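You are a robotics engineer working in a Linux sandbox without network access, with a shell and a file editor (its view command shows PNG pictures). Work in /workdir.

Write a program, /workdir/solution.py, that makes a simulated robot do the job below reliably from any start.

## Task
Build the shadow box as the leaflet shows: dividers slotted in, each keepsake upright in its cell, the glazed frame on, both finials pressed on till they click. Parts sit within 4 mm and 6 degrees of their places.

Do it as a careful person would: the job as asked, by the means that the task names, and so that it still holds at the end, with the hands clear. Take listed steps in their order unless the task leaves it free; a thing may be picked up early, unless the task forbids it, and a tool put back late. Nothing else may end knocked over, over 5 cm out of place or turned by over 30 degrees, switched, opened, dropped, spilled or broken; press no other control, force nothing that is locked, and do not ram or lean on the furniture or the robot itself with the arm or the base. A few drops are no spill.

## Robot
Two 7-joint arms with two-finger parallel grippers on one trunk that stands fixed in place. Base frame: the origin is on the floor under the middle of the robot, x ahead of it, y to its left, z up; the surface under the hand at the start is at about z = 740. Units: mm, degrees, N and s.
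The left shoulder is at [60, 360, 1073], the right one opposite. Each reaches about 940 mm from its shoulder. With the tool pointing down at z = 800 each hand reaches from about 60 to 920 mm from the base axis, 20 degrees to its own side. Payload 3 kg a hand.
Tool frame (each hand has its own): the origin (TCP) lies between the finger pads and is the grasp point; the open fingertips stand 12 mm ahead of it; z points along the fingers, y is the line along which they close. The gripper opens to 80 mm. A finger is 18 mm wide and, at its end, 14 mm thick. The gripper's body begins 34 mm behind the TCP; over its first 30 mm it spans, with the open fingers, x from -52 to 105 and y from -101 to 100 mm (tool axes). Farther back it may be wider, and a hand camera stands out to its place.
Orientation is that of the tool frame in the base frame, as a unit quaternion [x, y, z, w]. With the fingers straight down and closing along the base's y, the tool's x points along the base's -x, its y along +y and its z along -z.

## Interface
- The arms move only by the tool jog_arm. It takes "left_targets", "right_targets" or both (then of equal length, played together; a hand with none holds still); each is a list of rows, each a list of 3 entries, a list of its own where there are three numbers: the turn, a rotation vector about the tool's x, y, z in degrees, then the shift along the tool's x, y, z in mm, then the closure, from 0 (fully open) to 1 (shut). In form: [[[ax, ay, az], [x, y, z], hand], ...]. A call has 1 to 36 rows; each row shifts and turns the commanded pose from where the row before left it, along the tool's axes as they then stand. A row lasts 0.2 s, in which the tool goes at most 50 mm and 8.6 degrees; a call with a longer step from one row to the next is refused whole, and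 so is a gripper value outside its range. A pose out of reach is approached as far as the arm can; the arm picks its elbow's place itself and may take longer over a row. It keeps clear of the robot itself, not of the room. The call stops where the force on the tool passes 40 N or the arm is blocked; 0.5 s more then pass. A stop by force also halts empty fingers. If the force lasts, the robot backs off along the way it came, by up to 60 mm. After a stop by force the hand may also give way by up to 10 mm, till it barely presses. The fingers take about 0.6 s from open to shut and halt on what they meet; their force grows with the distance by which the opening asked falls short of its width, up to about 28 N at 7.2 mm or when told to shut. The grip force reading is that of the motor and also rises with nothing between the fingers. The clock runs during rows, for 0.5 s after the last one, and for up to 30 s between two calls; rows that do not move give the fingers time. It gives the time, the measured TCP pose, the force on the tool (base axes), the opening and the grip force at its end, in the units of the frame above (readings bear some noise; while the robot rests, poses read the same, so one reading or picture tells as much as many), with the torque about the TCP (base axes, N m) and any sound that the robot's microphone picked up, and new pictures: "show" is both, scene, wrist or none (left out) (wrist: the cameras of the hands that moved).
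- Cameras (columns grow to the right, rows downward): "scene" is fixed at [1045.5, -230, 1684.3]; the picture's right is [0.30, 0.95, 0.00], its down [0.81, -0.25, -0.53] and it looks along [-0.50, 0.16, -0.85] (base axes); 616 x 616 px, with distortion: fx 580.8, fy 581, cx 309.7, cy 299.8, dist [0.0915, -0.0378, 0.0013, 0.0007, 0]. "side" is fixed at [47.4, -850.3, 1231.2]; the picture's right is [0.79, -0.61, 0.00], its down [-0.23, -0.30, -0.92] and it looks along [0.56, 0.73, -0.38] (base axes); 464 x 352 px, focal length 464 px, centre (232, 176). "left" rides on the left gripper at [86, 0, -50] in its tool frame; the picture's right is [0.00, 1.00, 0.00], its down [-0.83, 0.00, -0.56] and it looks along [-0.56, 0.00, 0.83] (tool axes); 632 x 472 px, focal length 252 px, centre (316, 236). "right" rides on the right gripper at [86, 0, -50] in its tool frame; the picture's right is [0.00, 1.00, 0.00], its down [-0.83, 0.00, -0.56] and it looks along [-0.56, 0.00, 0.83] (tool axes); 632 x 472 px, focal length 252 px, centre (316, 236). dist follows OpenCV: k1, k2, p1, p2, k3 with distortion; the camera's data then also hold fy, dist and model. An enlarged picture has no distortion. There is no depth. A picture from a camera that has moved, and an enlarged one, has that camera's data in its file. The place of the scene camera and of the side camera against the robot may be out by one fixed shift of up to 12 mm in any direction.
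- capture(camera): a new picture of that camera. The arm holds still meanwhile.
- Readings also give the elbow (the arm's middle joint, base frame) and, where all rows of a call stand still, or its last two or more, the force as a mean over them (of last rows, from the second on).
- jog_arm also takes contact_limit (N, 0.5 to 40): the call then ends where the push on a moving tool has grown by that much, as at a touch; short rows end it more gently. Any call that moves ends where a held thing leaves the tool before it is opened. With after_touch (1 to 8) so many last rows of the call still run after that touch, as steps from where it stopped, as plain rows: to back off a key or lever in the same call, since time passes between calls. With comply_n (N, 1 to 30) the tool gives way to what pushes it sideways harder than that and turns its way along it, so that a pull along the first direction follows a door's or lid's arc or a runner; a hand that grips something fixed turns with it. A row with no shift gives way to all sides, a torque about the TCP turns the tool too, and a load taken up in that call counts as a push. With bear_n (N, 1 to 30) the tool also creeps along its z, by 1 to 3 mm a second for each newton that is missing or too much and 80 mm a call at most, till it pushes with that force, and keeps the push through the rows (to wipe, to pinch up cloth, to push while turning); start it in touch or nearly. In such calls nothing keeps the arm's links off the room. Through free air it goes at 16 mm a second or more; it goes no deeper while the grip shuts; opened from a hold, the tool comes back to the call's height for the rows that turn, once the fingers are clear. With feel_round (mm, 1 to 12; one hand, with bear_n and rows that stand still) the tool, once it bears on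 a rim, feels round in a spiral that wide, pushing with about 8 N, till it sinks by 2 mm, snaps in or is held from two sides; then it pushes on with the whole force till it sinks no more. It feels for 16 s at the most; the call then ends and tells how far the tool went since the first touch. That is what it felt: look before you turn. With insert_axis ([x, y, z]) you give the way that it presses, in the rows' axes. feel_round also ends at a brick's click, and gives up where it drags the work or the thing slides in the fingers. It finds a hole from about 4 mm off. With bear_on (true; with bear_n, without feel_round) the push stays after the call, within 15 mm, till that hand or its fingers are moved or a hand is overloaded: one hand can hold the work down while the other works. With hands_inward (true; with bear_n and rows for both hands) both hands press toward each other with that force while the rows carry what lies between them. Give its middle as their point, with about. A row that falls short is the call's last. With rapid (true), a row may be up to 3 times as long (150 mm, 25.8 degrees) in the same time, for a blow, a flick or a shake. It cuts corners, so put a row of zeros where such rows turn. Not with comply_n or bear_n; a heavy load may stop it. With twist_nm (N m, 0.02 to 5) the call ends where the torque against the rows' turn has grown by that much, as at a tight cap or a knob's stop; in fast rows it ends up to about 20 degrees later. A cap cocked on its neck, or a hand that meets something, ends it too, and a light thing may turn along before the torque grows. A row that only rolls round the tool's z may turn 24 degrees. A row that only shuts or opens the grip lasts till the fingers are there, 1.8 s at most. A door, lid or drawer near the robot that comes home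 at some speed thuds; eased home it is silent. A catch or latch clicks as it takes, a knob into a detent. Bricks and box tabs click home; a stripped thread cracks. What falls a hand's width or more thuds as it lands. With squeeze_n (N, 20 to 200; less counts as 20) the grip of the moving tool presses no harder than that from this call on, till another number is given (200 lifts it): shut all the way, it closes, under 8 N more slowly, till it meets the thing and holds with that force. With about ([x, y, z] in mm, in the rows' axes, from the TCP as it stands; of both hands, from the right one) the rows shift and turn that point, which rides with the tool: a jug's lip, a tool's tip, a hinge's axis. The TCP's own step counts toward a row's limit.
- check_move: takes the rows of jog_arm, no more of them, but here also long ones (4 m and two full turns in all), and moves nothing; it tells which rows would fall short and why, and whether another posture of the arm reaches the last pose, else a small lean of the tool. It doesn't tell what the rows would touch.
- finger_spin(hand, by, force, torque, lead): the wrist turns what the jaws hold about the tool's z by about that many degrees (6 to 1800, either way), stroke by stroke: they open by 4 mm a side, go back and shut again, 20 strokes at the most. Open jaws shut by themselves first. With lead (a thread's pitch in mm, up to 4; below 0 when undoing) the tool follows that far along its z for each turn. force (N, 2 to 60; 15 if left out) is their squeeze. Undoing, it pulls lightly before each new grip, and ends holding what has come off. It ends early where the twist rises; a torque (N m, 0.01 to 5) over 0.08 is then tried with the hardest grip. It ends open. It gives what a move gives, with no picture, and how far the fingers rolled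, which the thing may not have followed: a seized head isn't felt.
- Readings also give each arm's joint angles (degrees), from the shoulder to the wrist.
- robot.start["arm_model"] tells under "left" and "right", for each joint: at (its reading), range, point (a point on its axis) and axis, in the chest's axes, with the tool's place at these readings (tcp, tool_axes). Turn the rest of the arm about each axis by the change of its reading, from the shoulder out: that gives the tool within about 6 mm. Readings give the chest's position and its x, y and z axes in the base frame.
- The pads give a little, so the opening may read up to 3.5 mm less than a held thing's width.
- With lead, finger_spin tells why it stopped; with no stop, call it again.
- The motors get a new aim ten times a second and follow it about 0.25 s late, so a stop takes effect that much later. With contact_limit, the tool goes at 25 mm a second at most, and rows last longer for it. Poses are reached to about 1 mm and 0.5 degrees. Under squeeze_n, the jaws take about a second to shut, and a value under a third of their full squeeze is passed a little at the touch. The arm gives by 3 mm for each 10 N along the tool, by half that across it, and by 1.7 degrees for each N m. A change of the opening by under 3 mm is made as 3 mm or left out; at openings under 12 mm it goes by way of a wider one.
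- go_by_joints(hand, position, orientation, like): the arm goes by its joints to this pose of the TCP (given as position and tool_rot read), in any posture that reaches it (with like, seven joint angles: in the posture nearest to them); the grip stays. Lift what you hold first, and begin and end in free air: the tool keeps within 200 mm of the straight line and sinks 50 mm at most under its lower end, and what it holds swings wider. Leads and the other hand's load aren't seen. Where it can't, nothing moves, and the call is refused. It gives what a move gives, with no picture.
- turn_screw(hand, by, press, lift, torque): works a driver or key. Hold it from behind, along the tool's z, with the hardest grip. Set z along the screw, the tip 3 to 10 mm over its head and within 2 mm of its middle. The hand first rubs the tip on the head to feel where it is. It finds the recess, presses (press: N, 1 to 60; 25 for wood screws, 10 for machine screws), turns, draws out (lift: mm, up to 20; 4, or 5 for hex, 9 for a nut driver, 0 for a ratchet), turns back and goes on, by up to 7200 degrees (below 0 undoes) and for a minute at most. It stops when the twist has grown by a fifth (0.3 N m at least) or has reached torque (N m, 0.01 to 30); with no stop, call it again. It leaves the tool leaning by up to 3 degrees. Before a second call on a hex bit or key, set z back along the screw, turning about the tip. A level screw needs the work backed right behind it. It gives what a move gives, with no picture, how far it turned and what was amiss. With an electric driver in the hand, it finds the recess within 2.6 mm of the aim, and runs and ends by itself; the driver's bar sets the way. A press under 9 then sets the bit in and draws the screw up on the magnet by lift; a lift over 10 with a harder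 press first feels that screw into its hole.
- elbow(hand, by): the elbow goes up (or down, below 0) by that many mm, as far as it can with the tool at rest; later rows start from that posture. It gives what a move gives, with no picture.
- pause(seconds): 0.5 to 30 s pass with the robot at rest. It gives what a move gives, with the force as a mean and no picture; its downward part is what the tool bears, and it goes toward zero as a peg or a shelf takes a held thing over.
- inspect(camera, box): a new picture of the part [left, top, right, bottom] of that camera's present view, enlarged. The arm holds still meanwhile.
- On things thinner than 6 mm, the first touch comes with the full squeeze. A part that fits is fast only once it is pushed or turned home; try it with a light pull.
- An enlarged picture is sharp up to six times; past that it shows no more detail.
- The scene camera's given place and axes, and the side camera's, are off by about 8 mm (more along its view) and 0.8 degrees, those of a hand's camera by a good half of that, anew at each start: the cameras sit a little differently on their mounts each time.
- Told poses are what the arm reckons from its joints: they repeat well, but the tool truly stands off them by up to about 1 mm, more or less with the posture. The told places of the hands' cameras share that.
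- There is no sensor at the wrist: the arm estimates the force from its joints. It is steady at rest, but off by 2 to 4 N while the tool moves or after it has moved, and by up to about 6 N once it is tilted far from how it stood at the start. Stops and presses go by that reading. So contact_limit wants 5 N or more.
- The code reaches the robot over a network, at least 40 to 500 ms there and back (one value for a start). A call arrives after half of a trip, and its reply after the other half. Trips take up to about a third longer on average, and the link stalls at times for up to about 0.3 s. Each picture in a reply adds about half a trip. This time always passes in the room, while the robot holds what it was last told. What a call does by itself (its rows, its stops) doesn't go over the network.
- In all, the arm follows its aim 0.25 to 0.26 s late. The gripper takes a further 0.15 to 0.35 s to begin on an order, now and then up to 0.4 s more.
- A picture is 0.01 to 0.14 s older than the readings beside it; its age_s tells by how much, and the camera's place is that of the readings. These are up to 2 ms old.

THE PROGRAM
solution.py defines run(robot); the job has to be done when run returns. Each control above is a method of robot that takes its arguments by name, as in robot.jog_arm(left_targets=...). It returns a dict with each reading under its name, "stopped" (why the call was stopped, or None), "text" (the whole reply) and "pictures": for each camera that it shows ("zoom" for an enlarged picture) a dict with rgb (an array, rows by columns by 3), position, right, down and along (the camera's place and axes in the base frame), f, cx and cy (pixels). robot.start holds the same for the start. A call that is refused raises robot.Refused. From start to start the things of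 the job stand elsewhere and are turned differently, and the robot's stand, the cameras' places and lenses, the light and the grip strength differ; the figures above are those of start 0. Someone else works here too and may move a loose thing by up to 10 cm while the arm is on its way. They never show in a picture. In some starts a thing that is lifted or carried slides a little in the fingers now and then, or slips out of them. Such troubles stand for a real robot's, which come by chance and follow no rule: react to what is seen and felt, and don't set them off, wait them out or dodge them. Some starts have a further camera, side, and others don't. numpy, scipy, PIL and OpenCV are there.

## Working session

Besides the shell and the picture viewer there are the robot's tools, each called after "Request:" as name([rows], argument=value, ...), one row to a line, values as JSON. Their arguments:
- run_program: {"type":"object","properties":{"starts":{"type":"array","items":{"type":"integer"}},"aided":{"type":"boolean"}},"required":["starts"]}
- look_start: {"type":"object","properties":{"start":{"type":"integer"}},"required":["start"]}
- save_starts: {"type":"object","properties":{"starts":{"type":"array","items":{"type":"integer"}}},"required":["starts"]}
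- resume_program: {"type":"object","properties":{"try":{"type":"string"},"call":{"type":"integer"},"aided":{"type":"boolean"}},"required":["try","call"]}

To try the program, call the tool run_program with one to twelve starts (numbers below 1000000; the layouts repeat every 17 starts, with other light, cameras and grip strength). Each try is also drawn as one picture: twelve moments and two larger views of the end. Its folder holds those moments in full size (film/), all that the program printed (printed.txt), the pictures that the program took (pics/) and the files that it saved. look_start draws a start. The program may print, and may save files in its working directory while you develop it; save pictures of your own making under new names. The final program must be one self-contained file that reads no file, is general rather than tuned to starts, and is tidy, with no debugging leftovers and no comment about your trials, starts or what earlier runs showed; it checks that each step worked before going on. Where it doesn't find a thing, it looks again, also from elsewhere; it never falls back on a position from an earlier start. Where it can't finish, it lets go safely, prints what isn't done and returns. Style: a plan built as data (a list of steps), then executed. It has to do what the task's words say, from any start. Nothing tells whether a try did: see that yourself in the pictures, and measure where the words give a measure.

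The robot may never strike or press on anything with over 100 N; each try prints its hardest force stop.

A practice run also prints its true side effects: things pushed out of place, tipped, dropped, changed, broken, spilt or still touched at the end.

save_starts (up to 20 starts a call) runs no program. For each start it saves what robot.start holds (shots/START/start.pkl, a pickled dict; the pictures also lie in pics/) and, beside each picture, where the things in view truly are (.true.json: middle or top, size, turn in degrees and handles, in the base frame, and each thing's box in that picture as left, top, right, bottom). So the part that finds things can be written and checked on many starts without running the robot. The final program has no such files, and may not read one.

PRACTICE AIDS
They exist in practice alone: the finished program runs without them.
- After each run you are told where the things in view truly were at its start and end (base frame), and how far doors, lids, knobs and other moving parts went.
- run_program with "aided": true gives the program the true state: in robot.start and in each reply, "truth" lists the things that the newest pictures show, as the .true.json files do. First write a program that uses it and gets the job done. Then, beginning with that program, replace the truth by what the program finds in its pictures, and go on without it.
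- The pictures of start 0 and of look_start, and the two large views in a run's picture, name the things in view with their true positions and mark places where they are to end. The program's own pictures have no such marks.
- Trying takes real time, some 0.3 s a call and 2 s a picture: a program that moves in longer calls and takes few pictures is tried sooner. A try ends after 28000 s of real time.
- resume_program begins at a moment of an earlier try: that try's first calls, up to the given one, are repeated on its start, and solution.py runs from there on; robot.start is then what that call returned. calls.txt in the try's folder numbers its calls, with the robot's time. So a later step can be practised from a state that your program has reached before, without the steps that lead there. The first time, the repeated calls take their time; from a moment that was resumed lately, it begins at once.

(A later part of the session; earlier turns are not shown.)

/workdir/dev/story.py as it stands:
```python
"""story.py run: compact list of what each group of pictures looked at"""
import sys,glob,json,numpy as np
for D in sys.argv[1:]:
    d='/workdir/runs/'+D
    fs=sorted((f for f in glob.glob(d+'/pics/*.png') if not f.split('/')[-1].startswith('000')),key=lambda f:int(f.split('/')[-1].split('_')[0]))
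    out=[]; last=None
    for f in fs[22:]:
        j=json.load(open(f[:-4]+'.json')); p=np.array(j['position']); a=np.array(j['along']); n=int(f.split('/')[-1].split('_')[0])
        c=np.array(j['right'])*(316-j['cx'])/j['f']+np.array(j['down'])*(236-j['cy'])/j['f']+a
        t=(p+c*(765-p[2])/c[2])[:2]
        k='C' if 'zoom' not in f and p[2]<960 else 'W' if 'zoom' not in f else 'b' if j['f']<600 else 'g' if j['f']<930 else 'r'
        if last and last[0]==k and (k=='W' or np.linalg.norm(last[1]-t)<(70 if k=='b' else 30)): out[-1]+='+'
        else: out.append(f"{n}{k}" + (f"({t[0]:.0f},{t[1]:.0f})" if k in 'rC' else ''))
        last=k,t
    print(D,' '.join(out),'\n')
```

View /workdir/runs/087_start293/film.png

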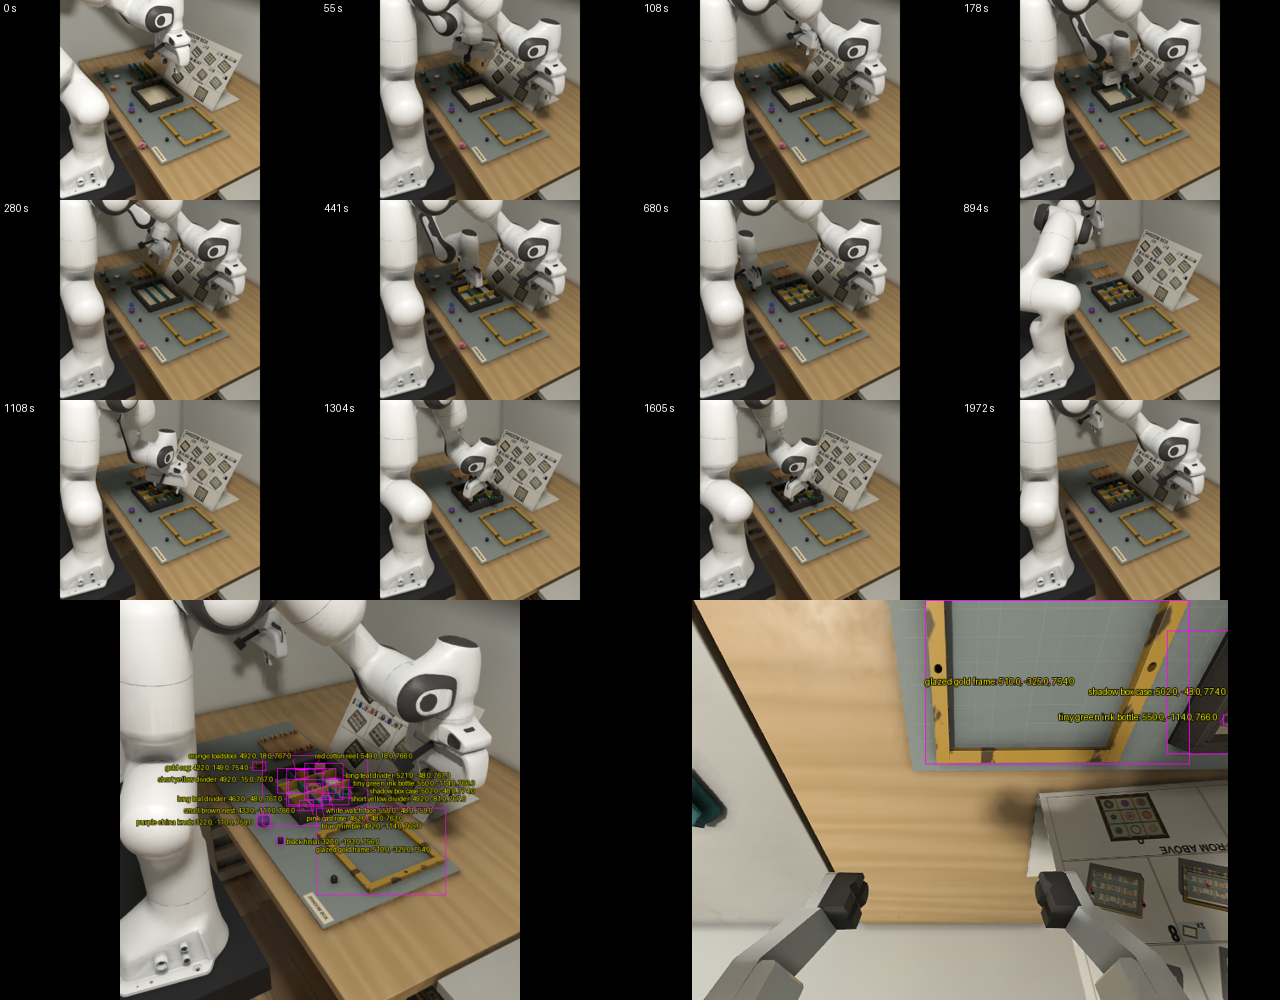

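```bash
cd /workdir && python dev/story.py 087_start293 087_start290; cat dev/sheet.py; sed -n 60,158p src/p6_arm.py; sed -n 95,149p src/p2_things.py
```

```text
087_start293 84b+ 91b+ 100C(528,249) 106C(520,-44) 119b+++ 131b+ 137b+ 148C(495,248) 153C(462,-45) 168b+++ 179b+ 185b+ 194C(563,249) 200C(486,-82) 217b+ 222b+ 228b+ 234b+ 244C(597,264) 249C(470,-16) 265b+++ 277r(315,225)++ 285b+ 295g 300C(537,-116) 312b+ 319r(548,-124)++ 329r(374,248)++ 337b+ 344g 349C(539,-49) 359b+ 365r(540,-50)++ 372r(310,119)++ 380b+ 389g 394C(546,18) 405b+ 411r(544,12)++ 418r(334,-58)++ 428b+ 436g 441C(484,-111) 452b+ 457r(488,-124)++ 465r(261,-347)++ 473b+ 479g 485C(467,-32) 493b+ 498r(486,-56)++ 505r(355,379)+++ 520b+ 527g 532C(480,24) 544b+ 549r(485,12)++ 557r(317,307)++ 565b+ 573g 582b+ 589r(431,-124)++++ 616b+ 623r(436,-124)++++ 647b+ 652r(437,-124)++++ 673b+ 678r(436,-124)++++ 703b+ 710r(437,-123)++++ 735b+ 742r(438,-123)++++ 761b+ 766r(437,-123)++++ 788b+ 793r(437,-123)++++ 811b+ 816r(438,-123)++++ 842b+ 849r(438,-123)++++ 870b+ 878r(439,-123)++++ 899b+ 907r(439,-123)++++ 929b+ 938r(438,-123)++++ 961b+ 969r(438,-123)++++ 995b+ 1002r(438,-123)++++ 

087_start290 82b+ 89b+ 100C(629,297) 106C(620,4) 122b+++ 135b+ 141b+ 152C(594,297) 157C(560,4) 173b+++ 185b+ 191b+ 201C(662,297) 207C(586,-35) 224b+ 229b+ 236b+ 242b+ 252C(696,314) 257C(568,32) 274b+++ 286r(465,392)+ 292b+ 300g 305C(645,-67) 315b+ 320r(647,-71)++ 328r(472,162)++ 337b+ 345g 350C(634,-2) 362b+ 367r(644,-2)++ 374r(438,-71)++ 383b+ 391g 396C(645,64) 408b+ 413r(647,61)++ 420r(387,27)++ 429b+ 434g 439C(582,-72) 450b+ 456r(588,-70)++ 465r(448,-303)++ 473b+ 480g 485b+ 490r(450,-304)++ 496b+ 502W+ 507r(463,-214)++ 516b+ 524g 529C(581,0) 541b+ 546r(590,-7)++ 555r(466,349)++ 563b+ 572g 581b+ 587r(549,148)++ 593b+ 598r(559,113)++ 606r(542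,100)++ 613W+++++++++ 646r(530,141)+++ 662g 697b+ 703r(426,56)++ 713b+ 721g 726C(584,66) 738b+ 743r(589,60)++ 750r(400,115)++ 758b+ 765g 770C(526,-71) 779b+ 785r(531,-74)++ 794r(404,-214)++ 802b+ 808g 813C(524,-3) 825b+ 830r(534,-12)++ 837r(372,-133)+++ 851b+ 858g 863C(519,61) 874b+ 879r(528,61)++ 886b+ 893b+ 899b+ 905C(519,-319) 921b+++ 931r(452,16)+++ 941b+ 949g 954C(578,-107) 965b+ 971r(616,-134) 973r(600,-108) 975r(617,-83) 978r(402,-53)+++ 988b+ 993g 998C(584,98) 1007b+ 1012r(615,72) 1014r(597,97) 1016r(615,122) 1019b+ 1025r(616,-134)+ 1029r(618,-83) 1042r(614,72)+ 1046r(614,123) 1060b+ 1065r(650,-72)++ 

"""sheet.py run first last [first last ...]"""
import sys,glob,numpy as np
from PIL import Image,ImageDraw
d='/workdir/runs/'+sys.argv[1]; R=list(map(int,sys.argv[2:])); num=lambda f:int(f.split('/')[-1].split('_')[0])
fs=[f for f in sorted(glob.glob(d+'/pics/*.png'),key=num) if any(a<=num(f)<=b for a,b in zip(R[::2],R[1::2]))]
W=6; out=Image.new('RGB',(W*232,174*((len(fs)+W-1)//W)))
for i,f in enumerate(fs):
    t=Image.open(f).convert('RGB').resize((232,174)); ImageDraw.Draw(t).text((3,3),str(num(f)),fill='yellow'); out.paste(t,(232*(i%W),174*(i//W)))
out.save('/tmp/m.png')
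        return self.load is not None and self.opening > max(self.load.opening - 3, self.load.opening / 2)

    def load_hulls(self):
        """The convex parts of what it holds, in the base frame."""
        if not self.load:
            return []
        kind = self.load.thing.kind
        return [(self.measured @ self.load.pose)(part) for part in kind.solids or [kind.points]]

    def attitude(self, pose):
        """The swing of the fingers from straight down, and the hand's yaw within its wrist's range."""
        tip = swing(-Z, pose.R[:, 2])
        yaw = Pose(R=turn(-tip) @ pose.R @ pointing_down()).yaw
        return np.array([*tip, wrapped(yaw, -80 * self.side)])

    def wrist(self, pose):
        """The way from the shoulder to the wrist."""
        fingers = pose.R[:, 2]
        flange = pose.p - FLANGE * fingers - self.shoulder
        return flange - 88 * unit(flange - fingers * (flange @ fingers))

    def reaches(self, pose, margin=11):
        """Whether the pose lies within the arm's reach."""
        turned = abs(self.attitude(pose)[3] + 80 * self.side)
        return 228 < np.linalg.norm(self.wrist(pose)) < STRETCHED - margin and turned < 150

    def bend(self, pose):
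        """By how much the fingers point below the forearm's line while the elbow is up."""
        wrist = self.wrist(pose)
        span = np.linalg.norm(wrist)
        cosine = min(1, (FOREARM ** 2 + span ** 2 - UPPER_ARM ** 2) / (2 * FOREARM * span))
        below = turn(unit(np.cross(Z, wrist)) * (math.degrees(math.acos(cosine)) + 102)) @ wrist
        return 90 - angle_between(pose.R[:, 2], below)

    def raise_elbow(self):
        """Bring back an elbow that has swung sideways, unless that would flip the wrist over."""
        swung = abs(self.joints[2]) > 35 or (self.elbow - self.shoulder)[1] * self.side > 45
        if swung and self.bend(self.aim) > 10:
            self.read(self.robot.elbow(hand=self.name, by=250))

    @property
    def wound_up(self):
        """Whether a move has fallen short, or the shoulder or the wrist has turned half round."""
        return self.stuck or max(abs(self.joints[2]), abs(self.joints[4])) > 90

    def unwind(self):
        """Go by the joints from high over the table to a plain posture, if there is a way."""
        with contextlib.suppress(self.robot.Refused):
            self.read(self.robot.go_by_joints(hand=self.name, position=[600, 300 * self.side, 1000],
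                                              orientation=[0, 1, 0, 0], like=PLAIN_POSTURE))
        self.aim, self.stuck = self.measured, False

    def rows(self, way, pace, spin, sink=8.0):
        """Rows that lead from the present aim through these poses; down among the things, they sink slowly."""
        rows, last = [], self.aim
        for goal in way:
            start, first, change = last, self.attitude(last), self.attitude(goal) - self.attitude(last)
            descent = min(start.p[2], AMONG_THINGS) - goal.p[2]
            count = math.ceil(max(np.linalg.norm(goal.p - start.p) / pace, np.linalg.norm(change) / spin,
                                  descent / sink, 0.01))
            for share in np.arange(1, count + 1) / count:
                *tip, yaw = first + change * share
                pose = Pose(start.p + (goal.p - start.p) * share, turn(tip) @ pointing_down(yaw))
                step, last = last.inverse @ pose, pose
                rows.append([np.degrees(cv2.Rodrigues(step.R)[0].ravel()).tolist(), step.p.tolist(),
                             1 - float(self.width) / OPEN])
        return rows

    def can_follow(self, way):
        reply = self.robot.check_move(**{f'{self.name}_targets': self.rows(way, 400, 45, 400)})
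        return f'{self.name} hand would fall short' not in reply

    def move(self, *way, pace=45.0, spin=8.0, rest=0, **options):
        """Go through these poses and stay for `rest` rows; gives the reason if the move ended early."""
        rows = self.rows([*way, *way[-1:] * rest], pace, spin)
        for first in range(0, len(rows), 36):
            reply = self.read(self.robot.jog_arm(**{f'{self.name}_targets': rows[first:first + 36]}, **options))
            stop = reply['stopped']
            if 'out of reach' in reply['text']:
                stop, self.stuck = f'the {self.name} hand fell short', True
            if stop:
                break
        self.aim = self.measured if stop or 'bear_n' in options else way[-1]
        return stop

    def grip(self, width):
        self.width = width
        self.move(self.aim, rest=2)

    def look(self, points=None):
        """A view from the hand's camera, enlarged to these points if any are given."""
        if points is None:
            return View(self.robot.capture(camera=self.name)['pictures'][self.name], self)
        whole = self.first_view.size
        pixels = np.clip(self.first_view.project(points, self.measured @ self.lens @ self.mount), 0, whole)
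        size = whole * np.clip((np.ptp(pixels, axis=0) / whole).max(), 1 / 6, 1)
        low = np.clip((pixels.min(0) + pixels.max(0) - size) / 2, 0, whole - size)
        box = [int(edge) for edge in (*low, *(low + size))]
        return View(self.robot.inspect(camera=self.name, box=box)['pictures']['zoom'], self)
        self.turning_grips = [self.grip(*self.waist, side * lean, depth, 3 * (6 - depth))
                              for depth in (6, 3) for lean in range(30, 180, 8) for side in SIDES]
        hull = cv2.convexHull(np.vstack([*outlines, [(0, 0), (0, self.height)]]).astype(np.float32))[:, 0]
        sides = [end - start for start, end in zip(hull, np.roll(hull, -1, 0)) if start[0] + end[0] > 0]
        self.rests = [abs(heading(side)) for side in sides if np.linalg.norm(side) > 3.9]   # tilts at which it can lie
        # Upside down, it goes from one hand to another that faces it and closes crosswise.
        crosswise = Grip(Pose.level(0, 0, 0, 90) @ self.grips[0].pose, self.hold[1])
        self.relays = [(self.grip(*part, lean, 4, cost), crosswise) for lean in (180, 162, -162)
                       for part, cost in ((self.waist, 0), ((1.5, 2 * self.foot - 1), 30))]
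        self.offers = [turn(X * side * 90) @ turn(Z * yaw) for side in SIDES for yaw in (90, -90)]

    @staticmethod
    def rings(outline):
        return np.vstack([CIRCLE * radius + Z * height for radius, height in outline])

    @staticmethod
    def grip(height, width, lean, depth, cost=0, aside=0):
        R = pointing_down(0, lean)
        return Grip(Pose(X * aside + Z * height - R[:, 2] * (FINGERTIP - depth), R), width, cost)

    def lying(self, middle, axis):
        """The pose that puts its middle there and its upright axis along `axis`."""
        R = turn(Z * heading(axis)) @ turn(Y * angle_between(axis, Z))
        return Pose(middle - R @ self.middle, R)


@dataclass(eq=False)
class Box:
    """A kind of rectangular thing; its origin is the middle of its underside, x its long way."""

    name: str
    paint: Paint
    tint: tuple             # weights of red, green and blue by which it stands out
    outside: tuple          # half length, half width and the two heights of the edges that show
    inside: tuple = None    # the same for its hollow
    studs: tuple = ()       # tops of what sticks out of it
    grips: tuple = ()
    catches = relays = offers = ()

    def __post_init__(self):
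        self.half, self.height = np.array(self.outside[:2]), self.outside[3]
        self.middle = Z * self.height / 2
        self.turns = [Pose(), Pose.level(0, 0, 0, 180)]
        (x, y), heights = self.half, (0, self.height)
        self.hull = corners(x * SIDES, y * SIDES, heights)
        self.solids, self.paints, self.radius = [self.hull], [self.paint], np.hypot(x, y) + 1
        if self.inside:
            self.solids = [corners(side * np.array(xs), side * np.array(ys), heights) for side in SIDES
                           for xs, ys in (((-x, x), (self.inside[1], y)), ((self.inside[0], x), (-y, y)))]
        self.pieces = [(1, solid) for solid in self.solids]
        self.tumbles = [0 * Z, *(axis * side * 20 for axis in (X, Y) for side in SIDES)]
        rims = [strung(solid[[1, 3, 7, 5, 1]]) for solid in self.solids]
        self.points = np.vstack([*rims, *(CIRCLE * 3 + stud for stud in self.studs), self.hull])
```

```bash
cd /workdir && sed -n 110,332p src/p7_scene.py
```

```text
        heights = TABLE_Z
        for pose, half, top in ((self.mat, MAT.half + 1, MAT.height), (self.case.pose, CASE.inside[:2], FLOOR),
                                (self.frame.pose, FRAME.inside[:2], GLASS)):
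            if pose:
                spots = pose.inverse(points * (1, 1, 0) + Z * pose.p[2]) * (1, 1, 0)
                heights = np.where((np.abs(spots[..., :2]) < half).all(-1), pose(spots + Z * top)[..., 2], heights)
        return heights

    def rest_height(self, kind, pose):
        """The height at which a box of this kind rests, if nothing is amiss, where this pose is."""
        if self.case.pose and (np.abs(self.case.pose.inverse(pose.p)[:2]) < CASE.half).all():
            return MAT_Z + next((step.z for step in PLAN if step.kind is kind), 0)
        return RACK_Z if isinstance(kind, Divider) else MAT_Z

    def could_rest(self, thing, pose):
        """Whether a round thing can lie so: not within a wall or bar, and on the ground unless on a box."""
        if self.under_glass(thing):
            return True
        points, on_a_box = pose(thing.kind.points), False
        for other in self.known(thing):
            if isinstance(other.kind, Box):
                middle = other.pose.inverse(pose(thing.kind.middle))
                on_a_box |= (np.abs(middle[:2]) < other.kind.half + thing.kind.radius).all()
                if other.kind.inside and any((np.abs(middle - solid.mean(0)) < np.ptp(solid, axis=0) / 2 + 2).all()
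                                             for solid in other.kind.solids):
                    return False
        ground = self.ground(points)
        return ground.min() - 5 < points[:, 2].min() < ground.max() + (60 if on_a_box else 5)

    def astride(self, kind, pose, shift=0):
        """The pose of a round thing that stands here, or so much farther out, over the mat's edge; else None."""
        spot = self.mat.inverse(pose.p)
        beyond = np.abs(spot[:2]) - MAT.half
        if not 0.5 < beyond.max() + shift < kind.foot - 1:
            return None
        outward = self.mat.R[:, beyond.argmax()] * np.sign(spot[beyond.argmax()])
        sine = MAT.height / (1.08 * (beyond.max() + shift) + kind.foot)
        axis = outward * sine + Z * math.sqrt(1 - sine ** 2)
        foot = pose.at_height(TABLE_Z + kind.foot * sine).p + outward * shift
        return kind.lying(foot + axis * kind.height / 2, axis)

    def room(self, tool, opening, obstacles):
        """How far the hand stays from the obstacles, the table, the leaflet and the table's ends."""
        outline = tool(hand_outline(opening))
        left, near, up = self.mat.inverse(outline).T
        leaflet = np.where(np.abs(left) < 250, MAT.half[1] + 8 + 0.55 * up + near, np.inf)
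        least = min((outline[:, 2] - self.ground(outline)).min(), leaflet.min(), 580 - np.abs(left).max())
        if least < 0:
            return least
        points = tool.inverse(obstacles)
        close = (np.abs(points) < (17, 70, 20)).all(1) | (points[:, 2] < -20)
        return min(least, hand_distance(opening, points[close]))

    def free_spots(self, thing, near):
        """A few roomy spots on the mat, the nearer to a point the better; the thing's own comes last."""
        grid = corners(range(-340, 341, 20), range(-90, 131, 20), (MAT.height,))
        spots = self.mat(grid)
        gaps = np.array([np.linalg.norm(self.obstacles(thing)[:, :2] - spot[:2], axis=1).min() for spot in spots])
        for other in self.known(thing):
            if other.kind.solids:
                gaps[(np.abs(other.pose.inverse(spots)[:, :2]) < other.kind.half).all(1)] = 0
        roomy = gaps > np.linalg.norm(thing.kind.points[:, :2], axis=1).max() + 16
        merit = np.where(roomy, np.minimum(gaps, 70) - 0.2 * np.linalg.norm(spots - near, axis=1), -np.inf)
        merit[np.linalg.norm(spots - thing.middle, axis=1) < 50] -= 100
        chosen = []
        while len(chosen) < 6 and np.isfinite(merit.max()):
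            chosen.append(spots[merit.argmax()])
            merit[np.linalg.norm(spots - chosen[-1], axis=1) < 60] = -np.inf
        return chosen


# ---------------------------------------------------------------- choosing grips


@dataclass
class Transfer:
    """A way to take a thing and set it down elsewhere."""

    cost: float
    arm: Arm
    grip: Grip
    opening: float      # on the way to the thing
    approach: Pose      # of the tool, with the fingertips just clear of the thing
    pick: Pose          # of the tool
    put: Pose           # of the tool
    drop: float = 0     # how far the thing falls because the fingers can't follow it down
    handed: object = None   # the transfer by which the other hand brings it to the pick


class Planner:
    """Weighs the grips of one thing against the arms' reach and the room for the hand."""

    RELEASE = 4.0   # by how much the fingers open to let go
    MEETING = np.array([520.0, -80.0, 960.0])     # where a thing goes from hand to hand

    def __init__(self, scene, thing):
        self.scene, self.thing, self.obstacles = scene, thing, scene.obstacles(thing)

    @staticmethod
    def strain(arm, tool):
        """The cost of an awkward pose; infinite if it is out of reach or deep in the other arm's half."""
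        across = max(-arm.side * tool([0 * Z, -FLANGE * Z])[:, 1])
        if tool.R[2, 2] > -0.5 or across > 260 or not arm.reaches(tool, 2):
            return np.inf
        *tip, yaw = arm.attitude(tool)
        excesses = ((abs(yaw + 80 * arm.side) - 118) / 3, across / 50, -arm.bend(tool) / 3,
                    np.linalg.norm(arm.wrist(tool)) - STRETCHED + 14)
        return np.linalg.norm(tip) / 12 + abs(yaw) / 50 + np.maximum(excesses, 0).sum()

    def meeting_strain(self, arm, tool):
        """The same where two hands meet: each stays on its own side, and neither points up."""
        if tool.R[2, 2] > 0.2 or (tool(-Z * 100) - self.MEETING)[1] * arm.side < 30 or not arm.reaches(tool):
            return np.inf
        return abs(arm.attitude(tool)[3] + 50 * arm.side) / 5

    def approach(self, pick):
        back = -pick.R[:, 2]
        over = ((self.thing.pose(self.thing.kind.points) - pick.p) @ back).max() + FINGERTIP + 8
        return pick.shifted(back * over)

    def picks(self, arm, grip):
        kind = self.thing.kind
        if hand_distance(grip.width + 4, grip.pose.inverse(kind.points)) < 0:
            return
        for symmetry in [Pose()] if grip.improvised else kind.turns:
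            tool = self.thing.pose @ symmetry @ grip.pose
            strain = self.strain(arm, tool)
            options = []
            for spare in (15, 10, 7, 5) if strain < np.inf else ():
                room = self.scene.room(tool, grip.width + spare, self.obstacles)
                if room > 0.5:
                    options.append((strain + 10 / min(room, 5) + 30 / spare - 4, grip.width + spare))
                if not -5 < room < 4:
                    break
            if options and self.scene.room(tool, grip.width + 1, self.obstacles) > 0:    # no wall between them
                cost, opening = min(options)
                yield cost, tool, opening

    def pinches(self):
        """Grips from above that close on the thing whichever way it lies."""
        pose, grips = self.thing.pose, []
        for yaw, lean, along, depth in itertools.product(range(0, 360, 15), (0, 20, -20), (0, 4, -4), (4, 0)):
            R = pointing_down(yaw, lean)
            tool = Pose(self.thing.middle + R @ (along, 0, depth - FINGERTIP), R)
            x, y, z = tool.inverse(pose(self.thing.kind.points)).T
            between = y[(np.abs(x) < 9) & (z < FINGERTIP - 1)]
            if len(between):
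                centred = pose.inverse @ tool @ Pose(Y * (between.min() + between.max()) / 2)
                grips.append(Grip(centred, np.ptp(between) - 1, np.ptp(between) + abs(along) - depth, True))
        return sorted(grips, key=lambda grip: grip.cost)

    def resting(self, near, tilts):
        """Goals, as (cost, pose), on free spots of the mat with one of these tilts."""
        kind, goals = self.thing.kind, []
        for rank, spot in enumerate(self.scene.free_spots(self.thing, near)):
            for tilt, symmetry in itertools.product(tilts, kind.turns[::2]):
                pose = symmetry @ Pose(R=turn(Y * tilt))
                shift = spot - Z * pose(kind.points)[:, 2].min() - pose(kind.middle) * (1, 1, 0)
                goals.append((2 * rank + abs(tilt), pose.shifted(shift)))
        return goals

    def puts(self, arm, grip, goals, drops):
        for cost, goal in goals:
            tool = goal @ grip.pose
            strain = self.strain(arm, tool)
            for drop in drops if strain < np.inf else ():
                room = self.scene.room(tool.shifted(Z * (drop - 2)), grip.width + self.RELEASE, self.obstacles)
                if room > -0.3 and all(self.scene.room(tool.shifted(Z * (drop + up)), grip.width, self.obstacles) > 1
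                                       for up in (0, 8, 16)):
                    yield cost + strain + 2 * drop + 2 * max(0, 2 - room), tool.shifted(Z * drop), drop
                    break

    def best(self, arms, grips, goals, drops=(0,)):
        """Transfers, cheapest first, to one of the goals, which are given as (cost, pose)."""
        found = []
        for grip, arm in itertools.product(grips, arms):
            if len(found) > 20 and grip.cost > min(transfer.cost for transfer in found):
                break
            picks = sorted(self.picks(arm, grip), key=lambda pick: pick[0])[:3]
            puts = sorted(self.puts(arm, grip, goals, drops), key=lambda put: put[0])[:3] if picks else []
            for (first, pick, opening), (second, put, drop) in itertools.product(picks, puts):
                roll = abs(arm.attitude(put)[3] - arm.attitude(pick)[3])
                cost = grip.cost + first + second + roll / 100 + 2 * (arm is not self.thing.views[0].arm)
                found.append(Transfer(cost, arm, grip, opening, self.approach(pick), pick, put, drop))
        return sorted(found, key=lambda transfer: transfer.cost)

    def presses(self, arms):
        """Transfers, cheapest first, that set the ends of shut fingers on top of the thing."""
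        kind = self.thing.kind
        grips = [Round.grip(kind.height + 0.3 * abs(lean) + 1, 0, lean, 0, abs(lean)) for lean in (0, 12, -12)]
        on_foot = Round.grip(-1, 0, 180, 0)
        return self.best(arms, [*grips, on_foot], [(0, self.thing.pose @ symmetry) for symmetry in kind.turns])

    def nudges(self, arms, way):
        """The same on its rear shoulder, leaning the way it is to go: so it neither tips nor stays behind."""
        points, ahead, found = self.thing.pose(self.thing.kind.points), unit(way), []
        for lean, yaw, inward in itertools.product((20, 14, 8), range(0, 360, 15), (0, 3, 5, 6.5)):
            tip = turn(np.cross(ahead, Z) * lean)
            depths = points @ tip @ -Z
            shoulder = points[depths < depths.min() + 0.2].mean(0)
            tool = Pose(shoulder + tip @ (ahead * inward + Z * FINGERTIP), tip @ pointing_down(yaw))
            room = min(self.scene.room(tool.shifted(shift), 0, self.obstacles) for shift in (0 * way, way))
            for arm in arms if room > 0.5 else ():
                cost = self.strain(arm, tool) + 100 / lean + inward / 2 + 6 / min(room, 2)
                found.append(Transfer(cost, arm, None, 0, tool, tool, tool))
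        return sorted((transfer for transfer in found if transfer.cost < np.inf), key=lambda transfer: transfer.cost)

    def relays(self, arms, goals):
        """Transfers, cheapest first, in which the thing is turned over by going from hand to hand."""
        kind, found = self.thing.kind, []
        offers = [Pose(self.MEETING - R @ kind.middle, R) for R in kind.offers]
        for grips, (giver, taker), offer in itertools.product(kind.relays, (arms, arms[::-1]), offers):
            (giving, taking), (given, taken) = grips, (offer @ grip.pose for grip in grips)
            meeting = self.meeting_strain(giver, given) + self.meeting_strain(taker, taken)
            if meeting == np.inf:
                continue
            picks = sorted(self.picks(giver, giving), key=lambda pick: pick[0])[:2]
            puts = sorted(self.puts(taker, taking, goals, (0,)), key=lambda put: put[0])[:2] if picks else []
            for (first, pick, opening), (second, put, _) in itertools.product(picks, puts):
                handed = Transfer(0, giver, giving, opening, self.approach(pick), pick, given)
                found.append(Transfer(giving.cost + first + meeting + second, taker, taking, taking.width + 26,
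                                      taken @ Pose(-Z * 90), taken, put, handed=handed))
        return sorted(found, key=lambda transfer: transfer.cost)
```

```bash
cd /workdir && python dev/sheet.py 087_start293 557 660 1002 1015; sed -n '/^54[0-9] /,$p' runs/087_start293/calls.txt | sed -n 1,110p | cut -c1-70 | awk '{printf "%s %s %s | ", $1,$2,$4} END{print ""}'
```

```text
540 1031.5 inspect | 541 1034.0 check_move | 542 1037.9 jog_arm | 543 1038.4 inspect | 544 1044.2 jog_arm | 545 1044.5 inspect | 546 1051.1 elbow | 547 1052.5 jog_arm | 548 1053.6 elbow | 549 1057.8 jog_arm | 550 1059.8 jog_arm | 551 1060.1 check_move | 552 1065.9 jog_arm | 553 1067.6 jog_arm | 554 1069.1 jog_arm | 555 1070.8 jog_arm | 556 1072.4 jog_arm | 557 1074.6 jog_arm | 558 1079.8 jog_arm | 559 1082.0 jog_arm | 560 1082.3 check_move | 561 1085.7 jog_arm | 562 1086.0 inspect | 563 1088.8 jog_arm | 564 1089.1 inspect | 565 1093.4 jog_arm | 566 1095.2 jog_arm | 567 1095.6 check_move | 568 1099.4 jog_arm | 569 1099.7 inspect | 570 1100.9 elbow | 571 1103.1 jog_arm | 572 1103.4 inspect | 573 1105.8 jog_arm | 574 1106.2 inspect | 575 1108.4 check_move | 576 1112.2 jog_arm | 577 1112.5 inspect | 578 1118.3 jog_arm | 579 1118.6 inspect | 580 1124.4 check_move | 581 1126.0 elbow | 582 1132.0 jog_arm | 583 1133.7 jog_arm | 584 1135.3 jog_arm | 585 1136.9 jog_arm | 586 1138.5 jog_arm | 587 1140.6 jog_arm | 588 1145.6 jog_arm | 589 1147.7 jog_arm | 590 1148.0 check_move | 591 1151.5 jog_arm | 592 1151.8 inspect | 593 1154.6 jog_arm | 594 1154.9 inspect | 595 1156.3 check_move | 596 1159.3 jog_arm | 597 1159.6 inspect | 598 1162.0 jog_arm | 599 1162.2 inspect | 600 1164.7 jog_arm | 601 1165.0 inspect | 602 1167.5 check_move | 603 1171.3 jog_arm | 604 1171.7 inspect | 605 1177.5 jog_arm | 606 1177.8 inspect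 | 607 1184.0 check_move | 608 1190.2 jog_arm | 609 1191.8 jog_arm | 610 1193.5 jog_arm | 611 1195.1 jog_arm | 612 1197.2 jog_arm | 613 1202.2 jog_arm | 614 1204.2 jog_arm | 615 1204.5 check_move | 616 1208.1 jog_arm | 617 1208.4 inspect | 618 1211.2 jog_arm | 619 1211.4 inspect | 620 1212.6 check_move | 621 1215.6 jog_arm | 622 1215.9 inspect | 623 1218.2 jog_arm | 624 1218.6 inspect | 625 1220.9 jog_arm | 626 1221.2 inspect | 627 1223.5 check_move | 628 1227.3 jog_arm | 629 1227.6 inspect | 630 1233.3 jog_arm | 631 1233.6 inspect | 632 1240.8 jog_arm | 633 1245.0 jog_arm | 634 1246.9 jog_arm | 635 1247.3 check_move | 636 1252.9 jog_arm | 637 1254.5 jog_arm | 638 1256.1 jog_arm | 639 1257.7 jog_arm | 640 1259.3 jog_arm | 641 1261.8 jog_arm | 642 1266.5 jog_arm | 643 1268.5 jog_arm | 644 1268.8 check_move | 645 1272.4 jog_arm | 646 1272.7 inspect | 647 1275.4 jog_arm | 648 1275.7 inspect | 649 1280.0 jog_arm | 
```

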